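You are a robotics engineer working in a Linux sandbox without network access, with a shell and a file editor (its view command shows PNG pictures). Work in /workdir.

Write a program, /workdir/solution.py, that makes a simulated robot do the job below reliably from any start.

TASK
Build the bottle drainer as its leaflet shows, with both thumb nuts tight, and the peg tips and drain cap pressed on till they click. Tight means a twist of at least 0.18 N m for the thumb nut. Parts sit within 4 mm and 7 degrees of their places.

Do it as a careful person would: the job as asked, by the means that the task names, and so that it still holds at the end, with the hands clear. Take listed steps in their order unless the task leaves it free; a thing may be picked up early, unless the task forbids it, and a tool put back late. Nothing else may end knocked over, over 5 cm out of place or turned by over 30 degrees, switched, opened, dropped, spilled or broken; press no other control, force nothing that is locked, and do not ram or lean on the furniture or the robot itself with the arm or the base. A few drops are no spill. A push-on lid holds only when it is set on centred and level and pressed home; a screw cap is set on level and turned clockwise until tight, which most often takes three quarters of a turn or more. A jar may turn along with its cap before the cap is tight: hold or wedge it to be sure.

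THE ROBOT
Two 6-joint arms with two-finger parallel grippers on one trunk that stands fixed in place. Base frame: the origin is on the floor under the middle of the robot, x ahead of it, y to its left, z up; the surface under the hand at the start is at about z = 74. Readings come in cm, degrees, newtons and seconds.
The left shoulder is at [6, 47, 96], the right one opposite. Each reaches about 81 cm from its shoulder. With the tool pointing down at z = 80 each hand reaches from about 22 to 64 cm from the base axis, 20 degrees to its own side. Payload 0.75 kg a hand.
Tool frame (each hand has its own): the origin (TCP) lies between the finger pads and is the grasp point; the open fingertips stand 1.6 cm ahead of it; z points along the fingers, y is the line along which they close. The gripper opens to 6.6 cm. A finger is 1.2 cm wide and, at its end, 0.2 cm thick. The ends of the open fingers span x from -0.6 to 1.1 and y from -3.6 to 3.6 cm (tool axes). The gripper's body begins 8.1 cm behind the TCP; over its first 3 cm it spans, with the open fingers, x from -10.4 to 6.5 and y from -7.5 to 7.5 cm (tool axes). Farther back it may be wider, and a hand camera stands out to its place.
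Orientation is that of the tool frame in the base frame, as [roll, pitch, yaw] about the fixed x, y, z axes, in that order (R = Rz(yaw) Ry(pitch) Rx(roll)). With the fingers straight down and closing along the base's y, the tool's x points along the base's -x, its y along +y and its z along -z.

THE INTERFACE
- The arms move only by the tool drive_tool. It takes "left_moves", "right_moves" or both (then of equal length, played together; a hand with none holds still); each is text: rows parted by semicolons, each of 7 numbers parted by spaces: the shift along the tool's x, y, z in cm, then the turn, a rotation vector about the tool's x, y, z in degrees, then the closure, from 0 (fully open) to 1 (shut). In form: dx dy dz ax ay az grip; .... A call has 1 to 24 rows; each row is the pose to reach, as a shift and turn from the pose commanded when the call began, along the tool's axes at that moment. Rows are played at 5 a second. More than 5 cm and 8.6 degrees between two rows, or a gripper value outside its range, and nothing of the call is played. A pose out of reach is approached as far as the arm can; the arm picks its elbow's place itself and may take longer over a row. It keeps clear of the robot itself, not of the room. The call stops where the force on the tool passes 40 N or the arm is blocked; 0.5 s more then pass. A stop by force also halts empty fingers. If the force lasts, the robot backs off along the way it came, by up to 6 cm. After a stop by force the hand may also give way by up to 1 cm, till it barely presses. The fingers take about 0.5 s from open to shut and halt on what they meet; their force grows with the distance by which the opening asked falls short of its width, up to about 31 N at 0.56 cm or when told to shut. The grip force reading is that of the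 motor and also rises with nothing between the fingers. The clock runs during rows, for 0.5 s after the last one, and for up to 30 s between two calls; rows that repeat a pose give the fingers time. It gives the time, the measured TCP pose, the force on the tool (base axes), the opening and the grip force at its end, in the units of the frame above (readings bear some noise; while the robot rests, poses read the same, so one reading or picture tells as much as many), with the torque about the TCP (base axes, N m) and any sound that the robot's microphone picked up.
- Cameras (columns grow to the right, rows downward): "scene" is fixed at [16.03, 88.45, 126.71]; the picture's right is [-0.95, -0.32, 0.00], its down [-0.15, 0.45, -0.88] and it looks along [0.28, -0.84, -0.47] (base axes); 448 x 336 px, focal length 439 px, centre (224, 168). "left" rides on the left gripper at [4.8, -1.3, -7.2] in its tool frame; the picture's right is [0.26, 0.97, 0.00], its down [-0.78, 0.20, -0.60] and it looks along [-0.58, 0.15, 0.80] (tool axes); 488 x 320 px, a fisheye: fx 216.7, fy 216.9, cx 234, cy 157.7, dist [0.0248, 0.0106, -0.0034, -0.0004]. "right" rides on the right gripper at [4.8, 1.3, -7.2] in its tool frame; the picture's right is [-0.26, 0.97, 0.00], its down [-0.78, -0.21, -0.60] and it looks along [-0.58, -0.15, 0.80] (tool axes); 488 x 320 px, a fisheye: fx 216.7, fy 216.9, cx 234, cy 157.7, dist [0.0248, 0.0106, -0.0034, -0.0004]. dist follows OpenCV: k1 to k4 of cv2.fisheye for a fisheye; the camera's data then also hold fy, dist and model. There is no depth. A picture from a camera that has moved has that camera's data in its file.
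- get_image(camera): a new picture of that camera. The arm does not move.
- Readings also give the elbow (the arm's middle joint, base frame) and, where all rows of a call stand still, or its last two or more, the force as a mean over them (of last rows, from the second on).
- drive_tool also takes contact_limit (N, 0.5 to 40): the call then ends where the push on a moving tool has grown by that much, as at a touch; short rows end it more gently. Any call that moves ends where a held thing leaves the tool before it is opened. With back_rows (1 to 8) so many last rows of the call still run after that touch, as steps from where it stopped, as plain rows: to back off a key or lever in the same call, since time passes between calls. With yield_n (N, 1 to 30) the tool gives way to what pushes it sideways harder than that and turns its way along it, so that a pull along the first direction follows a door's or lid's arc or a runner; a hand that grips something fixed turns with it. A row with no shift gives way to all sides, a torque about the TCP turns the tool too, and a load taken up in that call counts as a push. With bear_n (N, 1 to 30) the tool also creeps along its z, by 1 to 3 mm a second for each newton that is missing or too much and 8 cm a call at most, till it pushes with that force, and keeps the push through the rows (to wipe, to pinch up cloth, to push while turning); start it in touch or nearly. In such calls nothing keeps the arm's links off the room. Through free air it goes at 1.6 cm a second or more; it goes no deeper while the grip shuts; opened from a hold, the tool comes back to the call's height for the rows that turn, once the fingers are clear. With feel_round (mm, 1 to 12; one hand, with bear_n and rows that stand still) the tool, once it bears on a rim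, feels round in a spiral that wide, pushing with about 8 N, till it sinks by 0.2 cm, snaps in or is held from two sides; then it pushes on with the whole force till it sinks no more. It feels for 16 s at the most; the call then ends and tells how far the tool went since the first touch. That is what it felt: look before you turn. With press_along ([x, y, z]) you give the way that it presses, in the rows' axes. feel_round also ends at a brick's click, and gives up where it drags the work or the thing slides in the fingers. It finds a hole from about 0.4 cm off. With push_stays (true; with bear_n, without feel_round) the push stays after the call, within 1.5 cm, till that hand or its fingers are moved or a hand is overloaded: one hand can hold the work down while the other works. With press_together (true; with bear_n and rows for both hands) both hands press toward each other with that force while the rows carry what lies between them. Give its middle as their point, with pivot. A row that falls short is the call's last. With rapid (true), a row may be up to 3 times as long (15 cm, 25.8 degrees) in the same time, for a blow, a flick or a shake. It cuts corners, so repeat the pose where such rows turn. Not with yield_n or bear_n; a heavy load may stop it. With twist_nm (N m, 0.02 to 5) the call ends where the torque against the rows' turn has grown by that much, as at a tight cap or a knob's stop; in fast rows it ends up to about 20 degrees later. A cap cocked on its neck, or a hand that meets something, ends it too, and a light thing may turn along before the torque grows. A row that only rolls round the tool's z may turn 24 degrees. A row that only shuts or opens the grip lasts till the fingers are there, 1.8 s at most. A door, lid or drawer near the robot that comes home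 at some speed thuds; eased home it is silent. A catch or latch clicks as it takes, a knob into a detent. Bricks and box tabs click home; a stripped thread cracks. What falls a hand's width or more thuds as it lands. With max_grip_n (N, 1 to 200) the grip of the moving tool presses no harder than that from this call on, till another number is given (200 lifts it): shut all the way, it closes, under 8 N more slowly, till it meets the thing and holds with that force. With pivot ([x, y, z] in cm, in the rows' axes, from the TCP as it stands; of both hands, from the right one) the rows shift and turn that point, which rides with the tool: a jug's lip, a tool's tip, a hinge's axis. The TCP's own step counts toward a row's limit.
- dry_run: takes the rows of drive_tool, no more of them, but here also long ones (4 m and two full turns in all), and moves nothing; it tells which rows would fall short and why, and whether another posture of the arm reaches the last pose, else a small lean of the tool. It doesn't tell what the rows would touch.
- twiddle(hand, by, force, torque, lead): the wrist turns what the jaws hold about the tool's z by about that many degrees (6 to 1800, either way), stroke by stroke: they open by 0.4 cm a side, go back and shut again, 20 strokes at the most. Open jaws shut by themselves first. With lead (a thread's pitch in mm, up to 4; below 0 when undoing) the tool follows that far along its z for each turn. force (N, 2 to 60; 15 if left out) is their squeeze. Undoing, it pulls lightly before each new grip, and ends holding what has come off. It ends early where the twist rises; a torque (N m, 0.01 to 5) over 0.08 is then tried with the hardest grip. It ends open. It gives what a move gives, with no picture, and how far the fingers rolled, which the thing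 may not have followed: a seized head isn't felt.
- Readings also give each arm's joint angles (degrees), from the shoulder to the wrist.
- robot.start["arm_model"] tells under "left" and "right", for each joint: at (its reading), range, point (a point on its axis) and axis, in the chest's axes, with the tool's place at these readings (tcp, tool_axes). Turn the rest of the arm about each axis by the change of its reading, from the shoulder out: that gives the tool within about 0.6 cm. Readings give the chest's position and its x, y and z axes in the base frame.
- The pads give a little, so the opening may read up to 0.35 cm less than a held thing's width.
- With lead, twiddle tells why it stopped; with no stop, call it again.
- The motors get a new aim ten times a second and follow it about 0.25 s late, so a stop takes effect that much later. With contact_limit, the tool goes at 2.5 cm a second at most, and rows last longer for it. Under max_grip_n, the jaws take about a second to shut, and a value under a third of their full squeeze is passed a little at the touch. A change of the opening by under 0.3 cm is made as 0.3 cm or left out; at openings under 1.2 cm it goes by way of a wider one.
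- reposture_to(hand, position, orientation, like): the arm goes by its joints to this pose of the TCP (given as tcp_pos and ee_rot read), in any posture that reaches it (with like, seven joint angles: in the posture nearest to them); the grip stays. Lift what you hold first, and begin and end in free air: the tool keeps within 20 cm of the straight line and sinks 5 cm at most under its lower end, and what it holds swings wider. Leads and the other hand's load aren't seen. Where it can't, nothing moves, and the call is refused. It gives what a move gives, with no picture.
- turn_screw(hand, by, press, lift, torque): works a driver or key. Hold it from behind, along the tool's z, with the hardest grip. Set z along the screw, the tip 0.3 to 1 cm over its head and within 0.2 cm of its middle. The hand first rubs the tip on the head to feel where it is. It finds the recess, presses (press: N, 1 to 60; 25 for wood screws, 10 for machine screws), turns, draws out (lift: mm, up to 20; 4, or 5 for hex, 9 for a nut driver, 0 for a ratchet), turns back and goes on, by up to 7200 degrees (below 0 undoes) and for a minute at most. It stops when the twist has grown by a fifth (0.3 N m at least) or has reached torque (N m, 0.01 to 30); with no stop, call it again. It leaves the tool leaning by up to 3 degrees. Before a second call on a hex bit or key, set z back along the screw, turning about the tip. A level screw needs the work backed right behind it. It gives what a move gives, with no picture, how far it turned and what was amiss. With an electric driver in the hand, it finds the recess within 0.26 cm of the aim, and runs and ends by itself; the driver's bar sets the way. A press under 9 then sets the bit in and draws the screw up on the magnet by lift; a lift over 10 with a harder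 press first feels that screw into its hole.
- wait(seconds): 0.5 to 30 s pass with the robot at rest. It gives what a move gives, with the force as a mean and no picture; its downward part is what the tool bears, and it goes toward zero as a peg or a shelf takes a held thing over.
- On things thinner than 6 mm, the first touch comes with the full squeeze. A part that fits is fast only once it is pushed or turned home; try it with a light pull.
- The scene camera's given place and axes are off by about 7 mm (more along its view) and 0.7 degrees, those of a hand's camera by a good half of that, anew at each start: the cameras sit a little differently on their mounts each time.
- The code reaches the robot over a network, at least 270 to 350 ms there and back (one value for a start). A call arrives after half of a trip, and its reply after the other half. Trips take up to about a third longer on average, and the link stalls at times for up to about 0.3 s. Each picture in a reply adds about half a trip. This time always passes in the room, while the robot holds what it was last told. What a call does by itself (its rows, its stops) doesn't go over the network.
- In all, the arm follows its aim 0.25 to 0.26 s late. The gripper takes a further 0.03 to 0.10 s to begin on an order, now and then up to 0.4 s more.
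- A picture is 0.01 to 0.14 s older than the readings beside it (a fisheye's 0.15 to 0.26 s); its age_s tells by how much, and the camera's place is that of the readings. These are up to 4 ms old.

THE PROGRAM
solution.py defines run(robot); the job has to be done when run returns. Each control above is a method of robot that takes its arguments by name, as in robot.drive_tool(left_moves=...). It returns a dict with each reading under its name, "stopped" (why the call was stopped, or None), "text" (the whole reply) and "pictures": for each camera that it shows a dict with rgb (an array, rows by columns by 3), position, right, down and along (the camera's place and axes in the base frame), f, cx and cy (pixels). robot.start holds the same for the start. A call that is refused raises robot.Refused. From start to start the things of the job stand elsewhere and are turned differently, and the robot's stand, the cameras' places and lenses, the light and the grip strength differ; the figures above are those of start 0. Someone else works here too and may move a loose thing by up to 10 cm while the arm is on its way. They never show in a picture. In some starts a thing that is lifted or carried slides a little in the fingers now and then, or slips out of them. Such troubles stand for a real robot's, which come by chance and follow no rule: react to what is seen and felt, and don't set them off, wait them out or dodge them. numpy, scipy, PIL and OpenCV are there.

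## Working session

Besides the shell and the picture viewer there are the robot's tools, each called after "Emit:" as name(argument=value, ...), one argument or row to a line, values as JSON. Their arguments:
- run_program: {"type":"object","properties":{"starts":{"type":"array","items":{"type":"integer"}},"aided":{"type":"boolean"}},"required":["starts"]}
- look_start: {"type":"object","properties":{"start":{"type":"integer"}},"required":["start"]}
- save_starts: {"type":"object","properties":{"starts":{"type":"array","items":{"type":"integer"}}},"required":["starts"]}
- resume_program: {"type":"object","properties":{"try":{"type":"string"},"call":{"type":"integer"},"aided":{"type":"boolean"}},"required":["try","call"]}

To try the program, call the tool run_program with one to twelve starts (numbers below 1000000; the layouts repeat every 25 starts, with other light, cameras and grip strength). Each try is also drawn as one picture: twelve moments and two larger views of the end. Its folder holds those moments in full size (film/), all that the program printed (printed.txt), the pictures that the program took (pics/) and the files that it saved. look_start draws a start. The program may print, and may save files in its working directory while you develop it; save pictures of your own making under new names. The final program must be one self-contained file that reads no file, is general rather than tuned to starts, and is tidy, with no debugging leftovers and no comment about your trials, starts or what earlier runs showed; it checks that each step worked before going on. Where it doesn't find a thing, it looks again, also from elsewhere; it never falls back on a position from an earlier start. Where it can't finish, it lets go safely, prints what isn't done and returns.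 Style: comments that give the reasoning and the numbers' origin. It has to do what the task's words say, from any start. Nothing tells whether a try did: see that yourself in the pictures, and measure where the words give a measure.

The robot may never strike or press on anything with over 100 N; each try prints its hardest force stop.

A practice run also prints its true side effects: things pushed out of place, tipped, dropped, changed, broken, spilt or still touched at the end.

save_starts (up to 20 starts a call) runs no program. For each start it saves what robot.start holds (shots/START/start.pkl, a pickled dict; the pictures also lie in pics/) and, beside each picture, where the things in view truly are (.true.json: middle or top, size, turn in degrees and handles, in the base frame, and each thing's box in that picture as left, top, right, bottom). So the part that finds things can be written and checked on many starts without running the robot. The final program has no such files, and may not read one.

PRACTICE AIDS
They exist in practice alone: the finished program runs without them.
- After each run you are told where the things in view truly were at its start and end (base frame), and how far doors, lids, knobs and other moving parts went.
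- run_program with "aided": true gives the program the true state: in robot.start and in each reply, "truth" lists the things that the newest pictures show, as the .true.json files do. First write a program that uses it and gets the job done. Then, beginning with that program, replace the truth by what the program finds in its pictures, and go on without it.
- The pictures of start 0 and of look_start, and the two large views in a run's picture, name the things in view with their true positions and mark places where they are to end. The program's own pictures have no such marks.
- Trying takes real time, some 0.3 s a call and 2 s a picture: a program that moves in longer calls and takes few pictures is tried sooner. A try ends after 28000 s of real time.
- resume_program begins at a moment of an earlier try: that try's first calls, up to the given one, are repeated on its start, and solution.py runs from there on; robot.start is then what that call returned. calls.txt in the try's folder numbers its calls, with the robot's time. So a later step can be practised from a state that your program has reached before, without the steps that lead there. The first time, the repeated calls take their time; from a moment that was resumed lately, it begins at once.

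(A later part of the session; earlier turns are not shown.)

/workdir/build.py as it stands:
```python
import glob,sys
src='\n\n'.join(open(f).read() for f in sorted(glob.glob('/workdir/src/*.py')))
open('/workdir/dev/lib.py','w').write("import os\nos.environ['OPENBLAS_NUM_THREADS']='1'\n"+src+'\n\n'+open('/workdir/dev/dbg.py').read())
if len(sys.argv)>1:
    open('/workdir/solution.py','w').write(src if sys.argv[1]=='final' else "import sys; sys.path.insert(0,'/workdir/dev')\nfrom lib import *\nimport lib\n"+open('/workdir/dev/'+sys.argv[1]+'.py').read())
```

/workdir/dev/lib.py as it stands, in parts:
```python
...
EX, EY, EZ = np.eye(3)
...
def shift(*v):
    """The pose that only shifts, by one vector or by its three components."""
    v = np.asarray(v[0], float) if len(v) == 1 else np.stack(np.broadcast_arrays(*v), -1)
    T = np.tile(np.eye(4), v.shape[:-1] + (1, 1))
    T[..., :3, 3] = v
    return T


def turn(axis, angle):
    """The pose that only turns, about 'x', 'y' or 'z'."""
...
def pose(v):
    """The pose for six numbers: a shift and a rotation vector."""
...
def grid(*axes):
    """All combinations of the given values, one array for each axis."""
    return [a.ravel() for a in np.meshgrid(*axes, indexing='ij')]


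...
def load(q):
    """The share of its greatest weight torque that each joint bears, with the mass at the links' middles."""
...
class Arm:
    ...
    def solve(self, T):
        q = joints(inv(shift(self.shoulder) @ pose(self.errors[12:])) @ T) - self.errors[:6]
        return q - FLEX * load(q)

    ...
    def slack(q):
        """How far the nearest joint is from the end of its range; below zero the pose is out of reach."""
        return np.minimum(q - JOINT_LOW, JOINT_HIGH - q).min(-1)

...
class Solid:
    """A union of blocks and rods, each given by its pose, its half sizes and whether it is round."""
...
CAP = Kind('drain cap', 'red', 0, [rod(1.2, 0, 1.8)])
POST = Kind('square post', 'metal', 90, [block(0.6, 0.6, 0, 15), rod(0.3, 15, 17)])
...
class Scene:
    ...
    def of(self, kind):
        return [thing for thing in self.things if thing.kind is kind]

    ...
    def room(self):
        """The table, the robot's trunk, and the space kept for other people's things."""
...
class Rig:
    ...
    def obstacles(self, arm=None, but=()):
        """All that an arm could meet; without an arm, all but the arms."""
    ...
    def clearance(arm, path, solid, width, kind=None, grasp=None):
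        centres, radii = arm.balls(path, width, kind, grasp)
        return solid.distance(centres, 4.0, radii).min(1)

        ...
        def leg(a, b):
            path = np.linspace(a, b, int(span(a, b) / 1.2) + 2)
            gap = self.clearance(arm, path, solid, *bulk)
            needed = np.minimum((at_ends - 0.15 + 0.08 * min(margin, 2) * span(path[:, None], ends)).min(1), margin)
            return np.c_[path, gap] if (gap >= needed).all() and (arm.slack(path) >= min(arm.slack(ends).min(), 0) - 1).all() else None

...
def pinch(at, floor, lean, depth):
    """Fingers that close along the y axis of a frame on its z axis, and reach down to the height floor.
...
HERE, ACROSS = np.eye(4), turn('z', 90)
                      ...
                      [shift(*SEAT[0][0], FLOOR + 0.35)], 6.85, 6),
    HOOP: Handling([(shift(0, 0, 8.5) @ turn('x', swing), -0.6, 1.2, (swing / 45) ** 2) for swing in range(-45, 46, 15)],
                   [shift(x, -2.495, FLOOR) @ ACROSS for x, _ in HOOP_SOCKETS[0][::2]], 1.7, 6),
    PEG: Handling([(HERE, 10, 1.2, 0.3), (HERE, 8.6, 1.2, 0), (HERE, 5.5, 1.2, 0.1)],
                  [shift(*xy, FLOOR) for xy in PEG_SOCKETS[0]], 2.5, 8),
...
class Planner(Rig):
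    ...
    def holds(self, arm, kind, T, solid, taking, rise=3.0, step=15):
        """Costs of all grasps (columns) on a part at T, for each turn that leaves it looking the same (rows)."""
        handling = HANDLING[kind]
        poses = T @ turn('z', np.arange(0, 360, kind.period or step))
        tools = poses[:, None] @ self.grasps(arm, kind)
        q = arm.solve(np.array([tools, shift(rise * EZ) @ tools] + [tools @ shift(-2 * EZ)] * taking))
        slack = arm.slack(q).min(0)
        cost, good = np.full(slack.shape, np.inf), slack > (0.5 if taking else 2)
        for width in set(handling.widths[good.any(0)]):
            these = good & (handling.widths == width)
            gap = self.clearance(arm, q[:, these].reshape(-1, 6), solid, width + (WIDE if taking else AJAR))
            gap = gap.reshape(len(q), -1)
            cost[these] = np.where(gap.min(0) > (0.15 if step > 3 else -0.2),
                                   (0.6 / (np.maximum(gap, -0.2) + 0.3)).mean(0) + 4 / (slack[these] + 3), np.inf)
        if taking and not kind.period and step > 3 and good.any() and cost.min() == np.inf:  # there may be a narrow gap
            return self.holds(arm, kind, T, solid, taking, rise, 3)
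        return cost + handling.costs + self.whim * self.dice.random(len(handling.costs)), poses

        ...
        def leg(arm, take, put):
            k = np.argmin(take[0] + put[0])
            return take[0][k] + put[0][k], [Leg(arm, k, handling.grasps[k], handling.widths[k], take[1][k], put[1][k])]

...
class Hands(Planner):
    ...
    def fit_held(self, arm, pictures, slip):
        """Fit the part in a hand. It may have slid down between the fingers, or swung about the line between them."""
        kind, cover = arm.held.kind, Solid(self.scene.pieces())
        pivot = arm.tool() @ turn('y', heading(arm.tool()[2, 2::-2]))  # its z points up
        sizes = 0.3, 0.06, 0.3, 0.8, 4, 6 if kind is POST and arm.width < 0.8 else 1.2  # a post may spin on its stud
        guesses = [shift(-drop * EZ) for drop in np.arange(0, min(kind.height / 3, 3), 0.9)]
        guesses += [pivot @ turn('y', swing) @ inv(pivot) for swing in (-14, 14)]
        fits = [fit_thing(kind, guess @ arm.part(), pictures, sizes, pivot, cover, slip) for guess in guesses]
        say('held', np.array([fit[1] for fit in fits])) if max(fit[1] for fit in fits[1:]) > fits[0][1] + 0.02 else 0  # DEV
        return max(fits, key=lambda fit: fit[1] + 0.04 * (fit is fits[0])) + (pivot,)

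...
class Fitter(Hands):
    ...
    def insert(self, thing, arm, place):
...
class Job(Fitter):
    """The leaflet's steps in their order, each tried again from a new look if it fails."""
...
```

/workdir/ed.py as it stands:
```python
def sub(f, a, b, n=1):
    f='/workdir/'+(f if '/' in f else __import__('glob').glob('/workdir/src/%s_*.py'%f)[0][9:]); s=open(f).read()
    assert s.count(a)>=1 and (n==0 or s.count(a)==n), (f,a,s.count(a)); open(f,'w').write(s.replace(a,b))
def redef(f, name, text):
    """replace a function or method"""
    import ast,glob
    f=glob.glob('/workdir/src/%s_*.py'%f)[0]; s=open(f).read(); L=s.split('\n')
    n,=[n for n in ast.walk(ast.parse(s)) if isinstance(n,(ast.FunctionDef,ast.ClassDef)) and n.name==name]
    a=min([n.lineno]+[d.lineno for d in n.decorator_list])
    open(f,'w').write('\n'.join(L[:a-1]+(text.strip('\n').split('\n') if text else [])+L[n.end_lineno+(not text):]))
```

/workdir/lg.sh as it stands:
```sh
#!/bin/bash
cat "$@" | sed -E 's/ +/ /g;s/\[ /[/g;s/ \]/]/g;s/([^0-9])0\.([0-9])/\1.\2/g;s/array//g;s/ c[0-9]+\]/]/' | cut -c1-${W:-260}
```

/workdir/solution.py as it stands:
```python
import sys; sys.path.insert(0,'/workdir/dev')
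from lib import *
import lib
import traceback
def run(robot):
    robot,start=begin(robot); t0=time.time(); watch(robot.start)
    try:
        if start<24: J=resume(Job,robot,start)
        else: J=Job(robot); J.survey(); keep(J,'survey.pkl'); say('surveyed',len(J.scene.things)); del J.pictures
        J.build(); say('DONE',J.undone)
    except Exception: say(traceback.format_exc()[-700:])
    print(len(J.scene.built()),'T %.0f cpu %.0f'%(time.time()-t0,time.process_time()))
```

```bash
cd /workdir && cat t13.py | head -30; python t13.py 8,23
```

```text
import sys; sys.path.insert(0,'dev')
from lib import *
def draw(arms,sc,k=5):
    x,y=np.mgrid[75:15:-1/k,50:-50:-1/k]; im=np.full(x.shape+(3,),255,np.uint8)
    for z,c in ((-.05,230),(.5,170),(3,120),(8,70),(16.5,0)):
        im[Solid(sc.pieces()+sc.room()[1:]+MAT.solid.at(sc.mat)).distance(np.dstack([x,y,0*x+74+z]))<0]=c
    for a in arms:
        C,r=a.balls(a.q[None],a.width,a.held and a.held.kind,a.grasp)
        for c in C[0]: cv2.circle(im,(int((50-c[1])*k),int((75-c[0])*k)),1,(255,0,0) if a.sign>0 else (0,0,255))
    return im
if __name__=='__main__':
  ims=[]
  for s in eval(sys.argv[1]):
    arms,sc=pickle.load(open(f'v/fail{s}.pkl','rb')); P=Job.__new__(Job); P.arms=arms; P.scene=sc
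    print(s,[(a.tool()[:3,3].round(),a.q.round(),P.clearance(a,a.q[None],P.obstacles(a),a.width).round(1)) for a in arms]); ims.append(draw(arms,sc)); cv2.putText(ims[-1],str(s),(5,290),0,.7,(0,150,0),2)
  wr('a.png',tile(ims,3))
8 [(array([44., 14., 88.]), array([-40.,  38.,  68.,  -1.,  79., 134.]), array([2.5])), (array([34.,  3., 92.]), array([ 71.,  25., 103., -97.,  27.,  28.]), array([3.]))]
23 [(array([ 33.,  50., 106.]), array([  6., -16., 107.,   0.,  89.,  10.]), array([4.])), (array([ 50., -11.,  98.]), array([ 40.,  39.,  46.,  -1.,  87., -59.]), array([4.]))]
```

View /workdir/v/a.png

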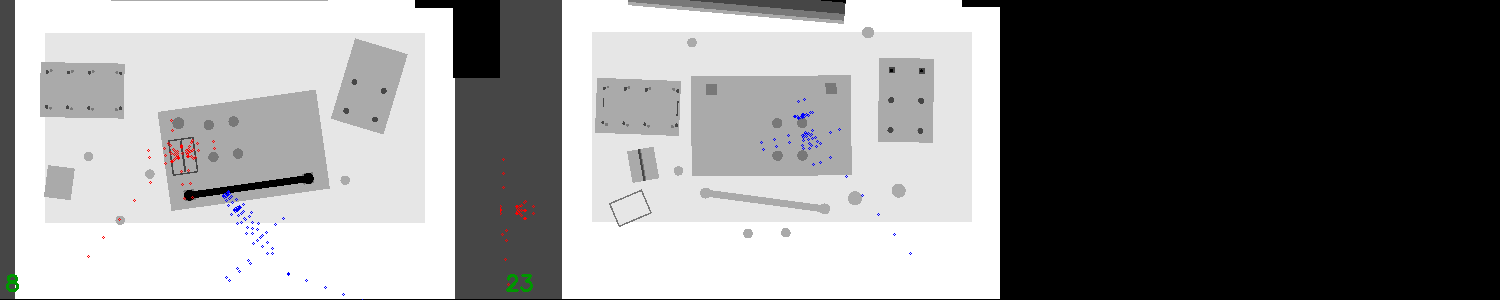

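```bash
cd /workdir && cat > tt2.py <<'E'
import sys; sys.path.insert(0,'dev')
from lib import *
arms,sc=pickle.load(open('v/fail23.pkl','rb')); P=Job.__new__(Job); P.arms=arms; P.scene=sc
cap,=sc.of(CAP); print(cap.pose[:3,3], sc.leaflet[:3,3],[t.pose[:2,3] for t in sc.of(POST)]); arm=arms[1]
for name,but in (('all',[cap]),('no posts',[cap]+sc.of(POST))):
  solid=P.obstacles(but=but); res=[]
  for floor in (.4,.8):
    yaw,lean=grid(np.arange(0,360,3),np.arange(-85,86,2.5))
    tools=cap.pose@turn('z',yaw)@pinch(HERE,floor,lean,.85); q=arm.solve(tools); sl=arm.slack(q); g=sl>-4
    gap=P.clearance(arm,q[g],solid,4.2); gr=P.clearance(arm,q[g],Solid(sc.room()),4.2)
    res+=[np.r_[a,b,floor,c,d,e,f] for a,b,c,d,e,f in zip(gap,gr,yaw[g],lean[g],sl[g],q[g])]
  res=np.array(sorted(res,key=lambda r:-min(r[0],r[5]/3))); print(name,len(res)); print(res[:4].round(1))
E
python tt2.py; python - <<'E'
import pickle,glob
s=pickle.load(open(glob.glob('/workdir/shots/*/start.pkl')[0],'rb'))
m=s['arm_model']['right']; print([j['range'] for j in (m['joints'] if isinstance(m,dict) else m)])
E
```

```text
[ 68.6  -23.51  73.99] [72.05  2.98 74.  ] [array([ 60.95, -34.3 ]), array([ 61.05, -28.27])]
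all 3060
[[   0.3    0.9    0.8    0.    22.5    0.6   23.5   68.4   33.6  -12.1   58.9   33. ]
 [   0.3    0.9    0.8  180.   -22.5    0.6   23.5   68.4   33.6  -12.1   58.9 -147. ]
 [   0.1    0.9    0.8  180.   -25.     3.5   23.8   65.5   40.2  -14.2   53.2 -144.9]
 [   0.1    0.9    0.8    0.    25.     3.5   23.8   65.5   40.2  -14.2   53.2   35.1]]
no posts 3060
[[  0.9   0.9   0.8  57.   40.    6.7  12.7  62.3  52.4  40.   43.8 -64.4]
 [  0.9   0.9   0.8  54.   40.    7.9  13.2  61.1  54.9  39.8  40.7 -62.1]
 [  0.9   0.9   0.8  51.   40.    8.9  13.8  60.1  57.1  39.2  37.8 -59.4]
 [  0.9   0.9   0.8  48.   40.    9.8  14.4  59.2  59.1  38.4  34.9 -56.4]]Traceback (most recent call last):
  File "<stdin>", line 3, in <module>
KeyError: 'joints'
```

```bash
cd /workdir && cat > /tmp/p4.py <<'E'
from ed import *
sub('i',"[tools @ shift(-2 * EZ)] * taking))","[tools @ shift(-2 * EZ)] * (taking and step > 3)))")
sub('i',"""(swing / 45) ** 2) for swing in range(-45, 46, 15)],
""","""(swing / 45) ** 2) for swing in range(-45, 46, 15)]
                   + [(shift(x, 0, 0), 6.7, 0.6, 2) for x in (-3.5, 3.5)],
""")
sub('j',"6 if kind is POST and arm.width < 0.8 else 1.2  # a post may spin on its stud","6 if arm.leg.width == 0.6 else 1.2  # held by a stud or wire, it may spin")
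E
PYTHONPATH=. python /tmp/p4.py && python build.py e6 && (timeout 550 python t3.py "[23]" > v/o1.txt 2>&1 & timeout 550 python t3.py "[8]" > v/o2.txt 2>&1; wait; tail -qn 12 v/o1.txt v/o2.txt | cut -c1-700)
```

```text
23: [54 -5] -89 |BR10_[50 -4] |cap R25 |pos R45 >L55 R15 |bar R45 |nut R10_ L30 rl116/45 R20 rr144/30 |box L20 >R50 |div L50 >R20 |hoo L21 L16 L10 L5 |peg R15 R10 R5 R5 |tip R10 R5 L35 L40 42s
8: [58  3] 98 |tip R5_ L5_ |nut R5_ |BL25_[45  1] |cap L30 |pos R35 R25 |bar L10 |nut R30 rl300/0 R0 rr300/0 |box L15 |div L5 |hoo L70s >R0 L45 L30 L30 |peg R40 R30 R30 R20 |tip L20 L10 L10 R30 27s
```

Emit:
run_program(
  starts=[35,36,37,38,39,40,41,42,43,44,45,46],
  aided=true,
)

```text
start 35: the program ran to its end; ended at 2130 s after 983 calls; force stops 0; side effects: drainer peg0 is still touched; picture: runs/014_start35/film.png
truly, at the start (base frame, cm): drainer base middle [55.8, 3.7, 76.2], turned -86.0 degrees; saucer hoop middle [61.8, 39.9, 78.9], turned -5.0 degrees; bottle peg middle [54.5, -21.7, 80.8], turned -85.0 degrees; saucer hoop middle [61.4, 35.7, 78.9], turned -5.0 degrees; bottle peg middle [55.0, -27.7, 80.8], turned -85.0 degrees; saucer hoop middle [61.1, 31.5, 78.9], turned -5.0 degrees; bottle peg middle [60.4, -21.2, 80.8], turned -85.0 degrees; saucer hoop middle [60.6, 26.2, 78.9], turned -5.0 degrees; bottle peg middle [61.0, -27.1, 80.8], turned -85.0 degrees; square post middle [66.4, -20.6, 82.9], turned -85.0 degrees; square post middle [67.0, -26.6, 82.9], turned -85.0 degrees; cross bar middle [32.5, 4.5, 74.5], turned -90.0 degrees; cutlery box middle [38.3, 12.9, 77.6], turned 180.0 degrees; cutlery divider middle [34.8, 24.8, 79.0], turned -86.0 degrees; peg tip middle [38.0, 37.9, 75.1],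 turned 39.0 degrees; peg tip middle [47.2, 25.2, 75.1], turned -141.0 degrees
truly, at the end (base frame, cm): drainer base middle [48.5, 2.0, 76.2], turned -88.0 degrees; saucer hoop middle [45.9, 4.9, 79.5], turned 2.0 degrees; bottle peg middle [48.8, 0.9, 87.8], turned -29.0 degrees; saucer hoop middle [45.8, 8.5, 79.5], turned 1.0 degrees; bottle peg middle [54.7, -27.9, 80.8], turned -85.0 degrees; saucer hoop middle [45.6, 11.9, 79.5], turned 2.0 degrees; bottle peg middle [60.2, -21.4, 80.8], turned -85.0 degrees; saucer hoop middle [45.5, 15.0, 79.5], turned 2.0 degrees; bottle peg middle [60.7, -27.3, 80.8], turned -85.0 degrees; square post middle [55.5, 14.2, 83.5], turned 89.0 degrees; square post middle [56.3, -9.8, 83.5], turned -92.0 degrees; cross bar middle [55.9, 2.2, 90.5], turned -88.0 degrees; cutlery box middle [48.4, -10.2, 78.6], turned 93.0 degrees; cutlery divider middle [48.4, -10.2, 79.9], turned -87.0 degrees; peg tip middle [38.0, 37.9, 75.1], turned 39.0 degrees; peg tip middle [47.2, 25.2, 75.1], turned -141.0 degrees
Trying again: the cutlery box is not where it was
Trying again: the cutlery box is not where it was
Trying again: the cutlery box is not where it was
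Trying again: the divider does not sit in its place
Trying again: the seat of the bottle peg was not seen
Trying again: the seat of the bottle peg was not seen
Trying again: the seat of the bottle peg was not seen
13 T 3261 cpu 85

start 36: the program ran to its end; ended at 2174 s after 998 calls; force stops 0; side effects: drainer peg3 is still touched; picture: runs/014_start36/film.png
truly, at the start (base frame, cm): drainer base middle [52.3, 13.2, 76.2], turned -85.0 degrees; saucer hoop middle [55.1, 48.1, 78.9], turned -4.0 degrees; bottle peg middle [46.4, -8.7, 80.8], turned -106.0 degrees; saucer hoop middle [54.8, 43.9, 78.9], turned -4.0 degrees; bottle peg middle [44.7, -14.5, 80.8], turned -106.0 degrees; saucer hoop middle [54.5, 39.7, 78.9], turned -4.0 degrees; bottle peg middle [52.2, -10.4, 80.8], turned -106.0 degrees; saucer hoop middle [54.2, 34.4, 78.9], turned -4.0 degrees; bottle peg middle [50.5, -16.1, 80.8], turned -106.0 degrees; square post middle [57.9, -12.1, 82.9], turned -106.0 degrees; square post middle [56.3, -17.8, 82.9], turned -106.0 degrees; cross bar middle [24.9, 6.9, 74.5], turned 92.0 degrees; cutlery box middle [32.7, 33.8, 77.6], turned -151.0 degrees; cutlery divider middle [38.1, 43.8, 79.0], turned -124.0 degrees; peg tip middle [30.4, 12.2, 75.1], turned -135.0 degrees; peg tip middle [35.5, 0.8, 75.1], turned 154.0 degrees
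truly, at the end (base frame, cm): drainer base middle [39.9, 11.2, 76.2], turned -90.0 degrees; saucer hoop middle [37.4, 17.6, 79.5], turned 0.0 degrees; bottle peg middle [46.3, -8.7, 80.8], turned -107.0 degrees; saucer hoop middle [37.4, 21.0, 79.5], turned 0.0 degrees; bottle peg middle [44.6, -14.5, 80.8], turned -107.0 degrees; saucer hoop middle [37.4, 24.4, 79.5], turned 0.0 degrees; bottle peg middle [52.1, -10.5, 80.8], turned -107.0 degrees; saucer hoop middle [37.4, 14.2, 79.5], turned 0.0 degrees; bottle peg middle [33.7, 9.2, 88.3], turned 32.0 degrees; square post middle [47.2, -0.8, 83.5], turned -93.0 degrees; square post middle [47.3, 23.2, 83.5], turned -3.0 degrees; cross bar middle [47.2, 11.2, 90.5], turned 90.0 degrees; cutlery box middle [39.4, -1.1, 78.6], turned 90.0 degrees; cutlery divider middle [39.3, -1.1, 79.9], turned -90.0 degrees; peg tip middle [28.5, -8.9, 75.1], turned 91.0 degrees; peg tip middle [36.8, -13.2, 75.1], turned 80.0 degrees
Trying again: the seat of the cutlery box was not seen
Trying again: the seat of the bottle peg was not seen
Trying again: the seat of the bottle peg was not seen
Trying again: the seat of the bottle peg was not seen
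Trying again: the seat of the bottle peg was not seen
Giving up: the seat of the bottle peg was not seen
Trying again: the seat of the bottle peg was not seen
13 T 3388 cpu 114

start 37: the program ran to its end; ended at 2451 s after 1127 calls; force stops 0; side effects: drainer peg2 is still touched; picture: runs/014_start37/film.png
truly, at the start (base frame, cm): drainer base middle [59.2, 13.5, 76.2], turned -92.0 degrees; saucer hoop middle [62.5, 47.7, 78.9], turned 13.0 degrees; bottle peg middle [54.9, -15.6, 80.8], turned -64.0 degrees; saucer hoop middle [63.5, 43.6, 78.9], turned 13.0 degrees; bottle peg middle [57.6, -21.0, 80.8], turned -64.0 degrees; saucer hoop middle [64.4, 39.5, 78.9], turned 13.0 degrees; bottle peg middle [60.3, -13.0, 80.8], turned -64.0 degrees; saucer hoop middle [65.6, 34.4, 78.9], turned 13.0 degrees; bottle peg middle [63.0, -18.3, 80.8], turned -64.0 degrees; square post middle [65.7, -10.3, 82.9], turned -64.0 degrees; square post middle [68.3, -15.7, 82.9], turned -64.0 degrees; cross bar middle [36.9, 15.7, 74.5], turned -98.0 degrees; cutlery box middle [40.7, 37.8, 77.6], turned -18.0 degrees; cutlery divider middle [41.5, 47.5, 79.0], turned -79.0 degrees; peg tip middle [48.6, 39.2, 75.1], turned -172.0 degrees; peg tip middle [45.1, 22.4, 75.1], turned -135.0 degrees
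truly, at the end (base frame, cm): drainer base middle [52.2, 13.0, 76.2], turned -86.0 degrees; saucer hoop middle [49.6, 15.8, 79.5], turned 4.0 degrees; bottle peg middle [52.8, 11.8, 81.4], turned -10.0 degrees; saucer hoop middle [49.4, 19.4, 79.5], turned 3.0 degrees; bottle peg middle [53.1, 6.8, 81.4], turned 6.0 degrees; saucer hoop middle [49.1, 22.8, 79.5], turned 3.0 degrees; bottle peg middle [46.2, 11.4, 88.2], turned 4.0 degrees; saucer hoop middle [48.9, 26.6, 79.5], turned 4.0 degrees; bottle peg middle [62.7, -18.5, 80.8], turned -63.0 degrees; square post middle [58.9, 25.4, 83.5], turned 91.0 degrees; square post middle [60.4, 1.5, 83.5], turned 1.0 degrees; cross bar middle [59.6, 13.5, 90.5], turned -86.0 degrees; cutlery box middle [39.8, 38.2, 77.6], turned -15.0 degrees; cutlery divider middle [41.5, 47.5, 79.0], turned -79.0 degrees; peg tip middle [48.6, 39.2, 75.1], turned -172.0 degrees; peg tip middle [53.0, 38.8, 75.1], turned -105.0 degrees
Trying again: the seat of the cutlery box was not seen
Trying again: the seat of the cutlery box was not seen
Trying again: the seat of the cutlery box was not seen
Trying again: the seat of the cutlery box was not seen
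Giving up: the seat of the cutlery box was not seen
Trying again: the seat of the bottle peg was not seen
Trying again: the seat of the bottle peg was not seen
13 T 3900 cpu 77

start 38: the program ran to its end; ended at 2158 s after 947 calls; force stops 0; side effects: drainer peg1 is still touched; picture: runs/014_start38/film.png
truly, at the start (base frame, cm): drainer base middle [52.1, 7.8, 76.2], turned -90.0 degrees; saucer hoop middle [51.7, 44.9, 78.9], turned 2.0 degrees; bottle peg middle [43.4, -17.8, 80.8], turned -77.0 degrees; saucer hoop middle [51.9, 40.7, 78.9], turned 2.0 degrees; bottle peg middle [44.7, -23.7, 80.8], turned -77.0 degrees; saucer hoop middle [52.0, 36.5, 78.9], turned 2.0 degrees; bottle peg middle [49.2, -16.5, 80.8], turned -77.0 degrees; saucer hoop middle [52.2, 31.2, 78.9], turned 2.0 degrees; bottle peg middle [50.5, -22.4, 80.8], turned -77.0 degrees; square post middle [55.1, -15.2, 82.9], turned -77.0 degrees; square post middle [56.4, -21.1, 82.9], turned -77.0 degrees; cross bar middle [28.9, 8.3, 74.5], turned -91.0 degrees; cutlery box middle [34.3, 28.4, 77.6], turned 66.0 degrees; cutlery divider middle [37.7, 37.6, 79.0], turned -68.0 degrees; peg tip middle [26.1, 26.6, 75.1], turned 110.0 degrees; peg tip middle [30.1, 38.5, 75.1], turned 174.0 degrees
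truly, at the end (base frame, cm): drainer base middle [44.4, 5.6, 76.2], turned -91.0 degrees; saucer hoop middle [42.0, 8.6, 79.5], turned -1.0 degrees; bottle peg middle [44.9, 4.4, 81.4], turned 1.0 degrees; saucer hoop middle [42.0, 12.6, 79.5], turned 179.0 degrees; bottle peg middle [38.2, 4.7, 88.0], turned -16.0 degrees; saucer hoop middle [42.0, 15.6, 79.5], turned -1.0 degrees; bottle peg middle [49.1, -16.6, 80.8], turned -78.0 degrees; saucer hoop middle [42.1, 19.1, 79.5], turned -1.0 degrees; bottle peg middle [50.4, -22.4, 80.8], turned -78.0 degrees; square post middle [52.0, 17.5, 83.5], turned -4.0 degrees; square post middle [51.7, -6.4, 83.5], turned -92.0 degrees; cross bar middle [51.9, 5.6, 90.5], turned 89.0 degrees; cutlery box middle [43.7, -6.6, 78.6], turned -91.0 degrees; cutlery divider middle [43.7, -6.7, 79.9], turned 89.0 degrees; peg tip middle [26.1, 26.6, 75.1], turned 110.0 degrees; peg tip middle [30.1, 38.5, 75.1], turned 174.0 degrees
Trying again: the drain cap is not where it was
Trying again: the drain cap did not enter its seat
Trying again: the left arm was stopped: out of reach
Trying again: the left arm was stopped: out of reach
Trying again: the thumb nut is not where it was
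Trying again: the seat of the bottle peg was not seen
Trying again: the seat of the bottle peg was not seen
14 T 3256 cpu 102

start 39: the program did not end by itself; ended at 409 s after 161 calls; force stops 0; side effects: none; picture: runs/014_start39/film.png
truly, at the start (base frame, cm): drainer base middle [54.9, 2.5, 76.2], turned -91.0 degrees; saucer hoop middle [60.7, 38.7, 78.9], turned -9.0 degrees; bottle peg middle [48.5, -18.5, 80.8], turned -90.0 degrees; saucer hoop middle [60.0, 34.5, 78.9], turned -9.0 degrees; bottle peg middle [48.5, -24.5, 80.8], turned -90.0 degrees; saucer hoop middle [59.3, 30.4, 78.9], turned -9.0 degrees; bottle peg middle [54.5, -18.5, 80.8], turned -90.0 degrees; saucer hoop middle [58.4, 25.2, 78.9], turned -9.0 degrees; bottle peg middle [54.5, -24.5, 80.8], turned -90.0 degrees; square post middle [60.5, -18.5, 82.9], turned -90.0 degrees; square post middle [60.5, -24.5, 82.9], turned -90.0 degrees; cross bar middle [30.2, 5.3, 74.5], turned -88.0 degrees; cutlery box middle [35.5, 24.0, 77.6], turned -170.0 degrees; cutlery divider middle [41.6, 33.9, 79.0], turned -61.0 degrees; peg tip middle [42.6, 22.6, 75.1], turned 177.0 degrees; peg tip middle [68.9, 15.8, 75.1], turned 102.0 degrees
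truly, at the end (base frame, cm): drainer base middle [45.5, 3.5, 76.2], turned -88.0 degrees; saucer hoop middle [60.7, 38.7, 78.9], turned -9.0 degrees; bottle peg middle [48.5, -18.5, 80.8], turned -90.0 degrees; saucer hoop middle [60.0, 34.5, 78.9], turned -9.0 degrees; bottle peg middle [48.5, -24.5, 80.8], turned -90.0 degrees; saucer hoop middle [59.3, 30.4, 78.9], turned -9.0 degrees; bottle peg middle [54.5, -18.5, 80.8], turned -90.0 degrees; saucer hoop middle [58.4, 25.2, 78.9], turned -9.0 degrees; bottle peg middle [54.5, -24.5, 80.8], turned -90.0 degrees; square post middle [60.5, -18.5, 82.9], turned -90.0 degrees; square post middle [60.5, -24.5, 82.9], turned -90.0 degrees; cross bar middle [30.2, 5.3, 74.5], turned -88.0 degrees; cutlery box middle [32.7, 26.5, 77.6], turned 180.0 degrees; cutlery divider middle [41.6, 33.9, 79.0], turned -61.0 degrees; peg tip middle [42.6, 22.6, 75.1], turned 177.0 degrees; peg tip middle [34.3, -16.9, 75.1], turned 37.0 degrees
Trying again: the peg tip is not where it was

start 40: the program ran to its end; ended at 1576 s after 720 calls; force stops 0; side effects: drainer pot is still touched; picture: runs/014_start40/film.png
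truly, at the start (base frame, cm): drainer base middle [48.5, 4.5, 76.2], turned -90.0 degrees; saucer hoop middle [57.9, 39.5, 78.9], turned 2.0 degrees; bottle peg middle [52.2, -21.1, 80.8], turned -93.0 degrees; saucer hoop middle [58.1, 35.3, 78.9], turned 2.0 degrees; bottle peg middle [51.9, -27.1, 80.8], turned -93.0 degrees; saucer hoop middle [58.2, 31.1, 78.9], turned 2.0 degrees; bottle peg middle [58.2, -21.4, 80.8], turned -93.0 degrees; saucer hoop middle [58.4, 25.8, 78.9], turned 2.0 degrees; bottle peg middle [57.9, -27.4, 80.8], turned -93.0 degrees; square post middle [64.2, -21.7, 82.9], turned -93.0 degrees; square post middle [63.9, -27.7, 82.9], turned -93.0 degrees; cross bar middle [27.1, 3.5, 74.5], turned -96.0 degrees; cutlery box middle [29.8, 22.2, 77.6], turned 86.0 degrees; cutlery divider middle [42.0, 30.1, 79.0], turned -106.0 degrees; peg tip middle [36.7, 38.2, 75.1], turned -10.0 degrees; peg tip middle [41.0, -18.8, 75.1], turned 56.0 degrees
truly, at the end (base frame, cm): drainer base middle [43.0, 3.4, 76.2], turned -91.0 degrees; saucer hoop middle [57.9, 39.5, 78.9], turned 2.0 degrees; bottle peg middle [52.2, -21.1, 80.8], turned -94.0 degrees; saucer hoop middle [58.1, 35.3, 78.9], turned 2.0 degrees; bottle peg middle [51.8, -27.0, 80.8], turned -94.0 degrees; saucer hoop middle [58.2, 31.1, 78.9], turned 2.0 degrees; bottle peg middle [58.2, -21.4, 80.8], turned -93.0 degrees; saucer hoop middle [58.4, 25.8, 78.9], turned 2.0 degrees; bottle peg middle [57.8, -27.4, 80.8], turned -93.0 degrees; square post middle [50.6, 15.2, 83.5], turned -3.0 degrees; square post middle [50.2, -8.8, 83.5], turned -94.0 degrees; cross bar middle [22.9, 4.0, 74.5], turned -98.0 degrees; cutlery box middle [41.9, -8.7, 83.8], turned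 89.0 degrees; cutlery divider middle [42.0, 30.1, 79.0], turned -106.0 degrees; peg tip middle [36.7, 38.2, 75.1], turned -10.0 degrees; peg tip middle [41.0, -18.8, 75.1], turned 56.0 degrees
Trying again: the left arm was stopped: stopped in row 12 (left hand): the held thing left the tool; the commanded pose is now the measured one
Trying again: the left arm was stopped: out of reach
Trying again: the left arm was stopped: out of reach
Trying again: the left arm was stopped: out of reach
Giving up: the left arm was stopped: out of reach
Trying again: the thumb nut is not where it was
Trying again: the seat of the cutlery box was not seen
6 T 2109 cpu 75

start 41: the program ran to its end; ended at 1386 s after 590 calls; force stops 0; side effects: none; picture: runs/014_start41/film.png
truly, at the start (base frame, cm): drainer base middle [54.2, 14.6, 76.2], turned -90.0 degrees; saucer hoop middle [57.1, 47.6, 78.9], turned 2.0 degrees; bottle peg middle [54.9, -7.1, 80.8], turned -104.0 degrees; saucer hoop middle [57.3, 43.4, 78.9], turned 2.0 degrees; bottle peg middle [53.5, -13.0, 80.8], turned -104.0 degrees; saucer hoop middle [57.4, 39.2, 78.9], turned 2.0 degrees; bottle peg middle [60.7, -8.5, 80.8], turned -104.0 degrees; saucer hoop middle [57.7, 33.9, 78.9], turned 2.0 degrees; bottle peg middle [59.3, -14.4, 80.8], turned -104.0 degrees; square post middle [66.5, -10.0, 82.9], turned -104.0 degrees; square post middle [65.1, -15.8, 82.9], turned -104.0 degrees; cross bar middle [30.5, 7.6, 74.5], turned 80.0 degrees; cutlery box middle [36.5, 30.8, 77.6], turned 178.0 degrees; cutlery divider middle [32.4, 41.2, 79.0], turned -96.0 degrees; peg tip middle [37.5, 13.1, 75.1], turned -112.0 degrees; peg tip middle [38.8, 7.1, 75.1], turned -71.0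 degrees
truly, at the end (base frame, cm): drainer base middle [47.3, 14.5, 76.2], turned -89.0 degrees; saucer hoop middle [57.1, 47.6, 78.9], turned 2.0 degrees; bottle peg middle [54.9, -7.1, 80.8], turned -104.0 degrees; saucer hoop middle [57.3, 43.4, 78.9], turned 2.0 degrees; bottle peg middle [53.4, -13.0, 80.8], turned -104.0 degrees; saucer hoop middle [57.4, 39.2, 78.9], turned 2.0 degrees; bottle peg middle [60.7, -8.6, 80.8], turned -104.0 degrees; saucer hoop middle [57.7, 33.9, 78.9], turned 2.0 degrees; bottle peg middle [59.3, -14.4, 80.8], turned -104.0 degrees; square post middle [54.8, 2.7, 83.5], turned -89.0 degrees; square post middle [54.6, 26.6, 83.5], turned 88.0 degrees; cross bar middle [54.8, 14.6, 90.5], turned 90.0 degrees; cutlery box middle [44.6, 41.7, 77.6], turned 179.0 degrees; cutlery divider middle [32.4, 41.2, 79.0], turned -96.0 degrees; peg tip middle [33.5, -4.2, 75.1], turned -37.0 degrees; peg tip middle [37.6, -6.3, 75.1], turned -42.0 degrees
Trying again: the cutlery box is not where it was
Trying again: the cutlery box is not where it was
Trying again: the cutlery box is not where it was
Trying again: the cutlery box is not where it was
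Trying again: the drain cap is not where it was
Trying again: the thumb nut does not sit in its place
Trying again: the left arm was stopped: stopped in row 9 (left hand): the held thing left the tool; the commanded pose is now the measured one
6 T 1852 cpu 63

start 42: the program ran to its end; ended at 2177 s after 1003 calls; force stops 0; side effects: drainer peg0 is still touched; picture: runs/014_start42/film.png
truly, at the start (base frame, cm): drainer base middle [53.8, 13.6, 76.2], turned -93.0 degrees; saucer hoop middle [57.9, 47.2, 78.9], turned -4.0 degrees; bottle peg middle [53.9, -8.8, 80.8], turned -98.0 degrees; saucer hoop middle [57.6, 43.0, 78.9], turned -4.0 degrees; bottle peg middle [53.0, -14.8, 80.8], turned -98.0 degrees; saucer hoop middle [57.4, 38.9, 78.9], turned -4.0 degrees; bottle peg middle [59.8, -9.7, 80.8], turned -98.0 degrees; saucer hoop middle [57.1, 33.6, 78.9], turned -4.0 degrees; bottle peg middle [58.9, -15.6, 80.8], turned -98.0 degrees; square post middle [65.7, -10.6, 82.9], turned -98.0 degrees; square post middle [64.9, -16.5, 82.9], turned -98.0 degrees; cross bar middle [32.1, 13.5, 74.5], turned -89.0 degrees; cutlery box middle [45.8, 38.5, 77.6], turned -151.0 degrees; cutlery divider middle [32.9, 34.8, 79.0], turned -125.0 degrees; peg tip middle [70.6, 42.2, 75.1], turned 163.0 degrees; peg tip middle [36.2, 4.1, 75.1], turned 79.0 degrees
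truly, at the end (base frame, cm): drainer base middle [47.0, 13.7, 76.2], turned -88.0 degrees; saucer hoop middle [44.4, 16.6, 79.5], turned 2.0 degrees; bottle peg middle [41.2, 12.4, 88.6], turned -42.0 degrees; saucer hoop middle [44.3, 20.1, 79.5], turned 2.0 degrees; bottle peg middle [47.5, 12.5, 81.4], turned -43.0 degrees; saucer hoop middle [44.1, 23.5, 79.5], turned 2.0 degrees; bottle peg middle [59.7, -9.8, 80.8], turned -98.0 degrees; saucer hoop middle [44.0, 26.7, 79.5], turned 2.0 degrees; bottle peg middle [58.9, -15.8, 80.8], turned -98.0 degrees; square post middle [54.9, 1.9, 83.5], turned -90.0 degrees; square post middle [53.9, 26.0, 83.5], turned -1.0 degrees; cross bar middle [54.4, 14.0, 90.5], turned 92.0 degrees; cutlery box middle [46.9, 1.4, 78.6], turned -88.0 degrees; cutlery divider middle [47.0, 1.4, 79.9], turned 92.0 degrees; peg tip middle [70.6, 42.2, 75.1], turned 163.0 degrees; peg tip middle [30.8, -7.2, 75.1], turned 19.0 degrees
Trying again: the square post did not go home
Trying again: the square post did not go home
Trying again: the divider does not sit in its place
Trying again: the seat of the bottle peg was not seen
Trying again: the seat of the bottle peg was not seen
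Trying again: the seat of the bottle peg was not seen
Trying again: the seat of the bottle peg was not seen
14 T 3571 cpu 80

start 43: the program did not end by itself; ended at 356 s after 142 calls; force stops 0; side effects: none; picture: runs/014_start43/film.png
truly, at the start (base frame, cm): drainer base middle [53.5, 4.5, 76.2], turned -90.0 degrees; saucer hoop middle [59.4, 37.1, 78.9], turned 2.0 degrees; bottle peg middle [49.5, -17.4, 80.8], turned -90.0 degrees; saucer hoop middle [59.5, 32.9, 78.9], turned 2.0 degrees; bottle peg middle [49.5, -23.4, 80.8], turned -90.0 degrees; saucer hoop middle [59.7, 28.7, 78.9], turned 2.0 degrees; bottle peg middle [55.5, -17.4, 80.8], turned -90.0 degrees; saucer hoop middle [59.8, 23.4, 78.9], turned 2.0 degrees; bottle peg middle [55.5, -23.4, 80.8], turned -90.0 degrees; square post middle [61.5, -17.4, 82.9], turned -90.0 degrees; square post middle [61.5, -23.3, 82.9], turned -90.0 degrees; cross bar middle [33.7, 5.7, 74.5], turned 85.0 degrees; cutlery box middle [39.4, 27.4, 77.6], turned 138.0 degrees; peg tip middle [30.2, 22.3, 75.1], turned -75.0 degrees; peg tip middle [68.7, 13.7, 75.1], turned 178.0 degrees; peg tip middle [39.1, 0.4, 75.1], turned 153.0 degrees
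truly, at the end (base frame, cm): drainer base middle [49.1, 4.3, 76.2], turned -92.0 degrees; saucer hoop middle [59.4, 37.1, 78.9], turned 2.0 degrees; bottle peg middle [49.5, -17.4, 80.8], turned -90.0 degrees; saucer hoop middle [59.5, 32.9, 78.9], turned 2.0 degrees; bottle peg middle [49.5, -23.4, 80.8], turned -90.0 degrees; saucer hoop middle [59.7, 28.7, 78.9], turned 2.0 degrees; bottle peg middle [55.5, -17.4, 80.8], turned -90.0 degrees; saucer hoop middle [59.8, 23.4, 78.9], turned 2.0 degrees; bottle peg middle [55.5, -23.4, 80.8], turned -90.0 degrees; square post middle [61.5, -17.4, 82.9], turned -90.0 degrees; square post middle [61.5, -23.3, 82.9], turned -90.0 degrees; cross bar middle [33.7, 5.7, 74.5], turned 85.0 degrees; cutlery box middle [39.4, 27.4, 77.6], turned 138.0 degrees; cutlery divider middle [45.7, 38.0, 79.0], turned -76.0 degrees; peg tip middle [30.2, 22.3, 75.1], turned -75.0 degrees; peg tip middle [68.7, 13.7, 75.1], turned 178.0 degrees

start 44: the program ran to its end; ended at 1840 s after 862 calls; force stops 0; side effects: drainer peg2 is still touched; picture: runs/014_start44/film.png
truly, at the start (base frame, cm): drainer base middle [54.7, 15.3, 76.2], turned -87.0 degrees; saucer hoop middle [58.2, 49.0, 78.9], turned 5.0 degrees; bottle peg middle [48.4, -12.1, 80.8], turned -68.0 degrees; saucer hoop middle [58.6, 44.8, 78.9], turned 5.0 degrees; bottle peg middle [50.6, -17.7, 80.8], turned -68.0 degrees; saucer hoop middle [59.0, 40.6, 78.9], turned 5.0 degrees; bottle peg middle [53.9, -9.9, 80.8], turned -68.0 degrees; saucer hoop middle [59.4, 35.3, 78.9], turned 5.0 degrees; bottle peg middle [56.2, -15.4, 80.8], turned -68.0 degrees; square post middle [59.5, -7.6, 82.9], turned -68.0 degrees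; square post middle [61.7, -13.2, 82.9], turned -68.0 degrees; cross bar middle [36.3, 10.7, 74.5], turned -97.0 degrees; cutlery box middle [44.1, 36.9, 77.6], turned -88.0 degrees; cutlery divider middle [35.9, 44.7, 79.0], turned -107.0 degrees; peg tip middle [44.2, 49.4, 75.1], turned -72.0 degrees; peg tip middle [70.1, 27.1, 75.1], turned 0.0 degrees
truly, at the end (base frame, cm): drainer base middle [51.7, 14.7, 76.2], turned -87.0 degrees; saucer hoop middle [49.1, 17.7, 79.5], turned 3.0 degrees; bottle peg middle [52.3, 13.6, 81.4], turned 2.0 degrees; saucer hoop middle [48.9, 21.1, 79.5], turned 3.0 degrees; bottle peg middle [52.6, 8.6, 81.4], turned -10.0 degrees; saucer hoop middle [48.8, 24.4, 79.5], turned 3.0 degrees; bottle peg middle [45.7, 13.0, 87.9], turned 5.0 degrees; saucer hoop middle [48.6, 28.2, 79.5], turned 3.0 degrees; bottle peg middle [56.1, -15.3, 80.8], turned -68.0 degrees; square post middle [58.5, 27.1, 83.5], turned 0.0 degrees; square post middle [59.7, 3.1, 83.5], turned 92.0 degrees; cross bar middle [59.2, 15.1, 90.5], turned -87.0 degrees; cutlery box middle [51.9, 2.6, 78.6], turned 93.0 degrees; cutlery divider middle [51.8, 2.5, 79.9], turned 93.0 degrees; peg tip middle [44.2, 49.4, 75.1], turned -72.0 degrees; peg tip middle [70.1, 27.1, 75.1], turned 0.0 degrees
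Trying again: the base has been moved
Trying again: the square post did not enter its seat
Trying again: the divider is not where it was
Trying again: the divider is not where it was
Trying again: the seat of the bottle peg was not seen
Trying again: the seat of the bottle peg was not seen
Trying again: the seat of the bottle peg was not seen
15 T 2766 cpu 84

start 45: the program ran to its end; ended at 2424 s after 1109 calls; force stops 0; side effects: drainer peg3 is still touched; picture: runs/014_start45/film.png
truly, at the start (base frame, cm): drainer base middle [61.8, 10.3, 76.2], turned -94.0 degrees; saucer hoop middle [62.5, 45.1, 78.9], turned 5.0 degrees; bottle peg middle [49.6, -11.7, 80.8], turned -99.0 degrees; saucer hoop middle [62.8, 41.0, 78.9], turned 5.0 degrees; bottle peg middle [48.7, -17.6, 80.8], turned -99.0 degrees; saucer hoop middle [63.2, 36.8, 78.9], turned 5.0 degrees; bottle peg middle [55.5, -12.6, 80.8], turned -99.0 degrees; saucer hoop middle [63.6, 31.5, 78.9], turned 5.0 degrees; bottle peg middle [54.6, -18.5, 80.8], turned -99.0 degrees; square post middle [61.5, -13.5, 82.9], turned -99.0 degrees; square post middle [60.6, -19.4, 82.9], turned -99.0 degrees; cross bar middle [38.2, 10.5, 74.5], turned -90.0 degrees; cutlery box middle [50.9, 31.8, 77.6], turned -84.0 degrees; cutlery divider middle [51.5, 43.7, 79.0], turned -79.0 degrees; peg tip middle [37.1, -6.2, 75.1], turned -142.0 degrees; peg tip middle [50.1, 37.7, 75.1], turned 171.0 degrees
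truly, at the end (base frame, cm): drainer base middle [53.7, 10.6, 76.2], turned -90.0 degrees; saucer hoop middle [51.1, 14.0, 79.5], turned 0.0 degrees; bottle peg middle [54.2, 9.5, 81.4], turned -46.0 degrees; saucer hoop middle [51.1, 17.0, 79.5], turned 0.0 degrees; bottle peg middle [54.2, 4.5, 81.4], turned -32.0 degrees; saucer hoop middle [51.1, 20.4, 79.5], turned 0.0 degrees; bottle peg middle [55.2, -12.5, 80.8], turned -99.0 degrees; saucer hoop middle [51.0, 24.3, 79.5], turned 0.0 degrees; bottle peg middle [47.5, 9.7, 88.1], turned -120.0 degrees; square post middle [60.9, 22.7, 83.5], turned -1.0 degrees; square post middle [61.2, -1.3, 83.5], turned 178.0 degrees; cross bar middle [61.0, 10.8, 90.5], turned -90.0 degrees; cutlery box middle [51.9, 31.7, 77.6], turned -87.0 degrees; cutlery divider middle [51.5, 43.7, 79.0], turned -79.0 degrees; peg tip middle [37.1, -6.2, 75.1], turned -142.0 degrees; peg tip middle [50.1, 37.7, 75.1], turned 171.0 degrees
Trying again: the drain cap did not enter its seat
Trying again: the seat of the cutlery box was not seen
Trying again: the seat of the cutlery box was not seen
Trying again: the seat of the cutlery box was not seen
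Trying again: the seat of the cutlery box was not seen
Giving up: the seat of the cutlery box was not seen
Trying again: the seat of the bottle peg was not seen
13 T 3979 cpu 99

start 46: the program ran to its end; ended at 2291 s after 1112 calls; force stops 0; side effects: drainer peg3 is still touched; picture: runs/014_start46/film.png
truly, at the start (base frame, cm): drainer base middle [62.1, -7.3, 76.2], turned -95.0 degrees; saucer hoop middle [63.1, 27.5, 78.9], turned 15.0 degrees; bottle peg middle [55.9, -33.7, 80.8], turned -84.0 degrees; saucer hoop middle [64.2, 23.4, 78.9], turned 15.0 degrees; bottle peg middle [56.5, -39.7, 80.8], turned -84.0 degrees; saucer hoop middle [65.2, 19.4, 78.9], turned 15.0 degrees; bottle peg middle [61.8, -33.1, 80.8], turned -84.0 degrees; saucer hoop middle [66.6, 14.3, 78.9], turned 15.0 degrees; bottle peg middle [62.5, -39.1, 80.8], turned -84.0 degrees; square post middle [67.8, -32.5, 82.9], turned -84.0 degrees; square post middle [68.4, -38.4, 82.9], turned -84.0 degrees; cross bar middle [35.0, -2.1, 74.5], turned 97.0 degrees; cutlery box middle [43.2, 14.7, 77.6], turned -157.0 degrees; cutlery divider middle [51.4, 27.6, 79.0], turned -88.0 degrees; peg tip middle [51.7, 19.2, 75.1], turned 155.0 degrees; peg tip middle [38.5, 26.3, 75.1], turned 106.0 degrees
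truly, at the end (base frame, cm): drainer base middle [54.1, -7.2, 76.2], turned -88.0 degrees; saucer hoop middle [51.5, -0.7, 79.5], turned 2.0 degrees; bottle peg middle [54.8, -13.4, 81.4], turned -59.0 degrees; saucer hoop middle [51.3, 2.7, 79.5], turned 2.0 degrees; bottle peg middle [54.7, -8.4, 81.4], turned -104.0 degrees; saucer hoop middle [51.3, 5.9, 79.5], turned 2.0 degrees; bottle peg middle [61.6, -33.1, 80.8], turned -85.0 degrees; saucer hoop middle [51.5, -3.7, 79.5], turned 2.0 degrees; bottle peg middle [47.9, -8.7, 88.0], turned 68.0 degrees; square post middle [61.2, 5.0, 83.5], turned 88.0 degrees; square post middle [61.9, -19.1, 83.5], turned -90.0 degrees; cross bar middle [61.6, -7.0, 90.5], turned 92.0 degrees; cutlery box middle [54.1, -19.5, 78.6], turned 92.0 degrees; cutlery divider middle [54.1, -19.5, 79.9], turned 92.0 degrees; peg tip middle [51.7, 19.2, 75.1], turned 155.0 degrees; peg tip middle [38.5, 26.3, 75.1], turned 106.0 degrees
Trying again: the square post did not go home
Trying again: the square post did not enter its seat
Trying again: the thumb nut was not seen on its stud
Trying again: the thumb nut was not gripped
Trying again: the divider is not where it was
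Trying again: the bottle peg is not where it was
Trying again: the seat of the bottle peg was not seen
15 T 3774 cpu 80
```

```bash
cd /workdir; dmesg 2>/dev/null | grep -i "killed process" | cut -c1-170 | tail -3; grep -h TIGHT runs/014_*/out.txt | ./lg.sh | cut -d' ' -f4- | cut -c1-80; grep -h "TRUTH" runs/014_*/out.txt | grep -v "hand [0-5]$" | ./lg.sh | cut -c1-100 | head -20
```

```text
2304 [.05 .03 .02 .02 .05 .14 .13 .26 .34] .56
2280 [.03 0. -.02 -.03 .02 -.01 .12 .26 .28] .39
2304 [.02 -.03 .01 .05 .09 .11 .25 .4 .41] .59
2368 [.03 0. -.03 -.07 .06 .25 .24 .26 .39] .42
2244 [.05 -.02 .11 .19 .07 .16 .08 .56 .6] .75
2340 [.01 0. -.02 .02 .17 .25 .23 .35 .35] .54
2368 [-.03 .03 -.03 .03 .13 .18 .2 .32 .33] .37
1680 [-.08 .02 .03 .09 -.06 .04 .12 .36 .31] .64
2368 [.03 .02 .02 -0. .04 .16 .25 .31 .27] .31
2220 [-0. -.01 .03 .02 .05 .03 .11 .28 .26] .40
2368 [-.03 -.01 .01 -.03 -.01 .04 .15 .32 .34] .37
2368 [-.03 -.01 -.01 .04 .01 .07 .17 .29 .32] .38
2184 [-.16 -.03 .1 .1 .07 -.06 .03 .26 .31] .61
2368 [-.02 .04 -0. -.02 -.01 .07 .17 .27 .31] .36
800 [.06 -0. .11 -.19 .12 .01 .04 .32 .38] .38
2304 [-.06 -.04 .02 .11 .03 .02 .23 .29 .33] .52
2244 [-.08 0. -.01 .01 .02 .15 -.13 .38 .37] .54
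2240 [.06 .05 -.07 .03 -0. .05 -.04 .3 .4] .69
980 [-.01 .02 .03 .12 .2 .12 .22 .29 .36] .52
[111 282s] TRUTH drainer base [49. 2.3 76.2] tilt 0 yaw -88.00 hand 7
[143 364s] TRUTH drainer base [46.9 12.7 76.2] tilt 0 yaw -89.00 hand 6
[144 368s] TRUTH drainer base [39.9 11.4 76.2] tilt 0 yaw -90.00 hand 6
[966 2086s] TRUTH bottle peg [35.7 -17.1 80.4] tilt 0 yaw -71.00 hand 6
[106 262s] TRUTH drainer base [52.3 13.1 76.2] tilt 0 yaw -87.00 hand 6
[122 323s] TRUTH drainer base [45. 6. 76.2] tilt 0 yaw -91.00 hand 7
[133 338s] TRUTH drainer base [51. 3.4 76.2] tilt 0 yaw -90.00 hand 7
[134 342s] TRUTH drainer base [45.7 3.5 76.2] tilt 0 yaw -88.00 hand 7
[105 274s] TRUTH drainer base [43.4 3.6 76.2] tilt 0 yaw -91.00 hand 6
[190 490s] TRUTH cross bar [22.9 4. 74.5] tilt 180 yaw -98.00 hand 9
[207 524s] TRUTH drainer base [47.4 14.5 76.2] tilt 0 yaw -89.00 hand 6
[122 314s] TRUTH drainer base [47.1 13.7 76.2] tilt 0 yaw -88.00 hand 6
[112 282s] TRUTH drainer base [49.2 4.4 76.2] tilt 0 yaw -92.00 hand 6
[83 201s] TRUTH drainer base [51.7 14.7 76.2] tilt 0 yaw -87.00 hand 7
[99 236s] TRUTH drainer base [53.8 10.6 76.2] tilt 0 yaw -89.00 hand 6
[119 286s] TRUTH drainer base [57.9 -7.7 76.2] tilt 0 yaw -94.00 hand 7
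[120 290s] TRUTH drainer base [52.6 -7.2 76.2] tilt 0 yaw -94.00 hand 7
[871 1765s] TRUTH drainer base [54.1 -7.2 76.2] tilt 0 yaw -88.00 hand 22
```

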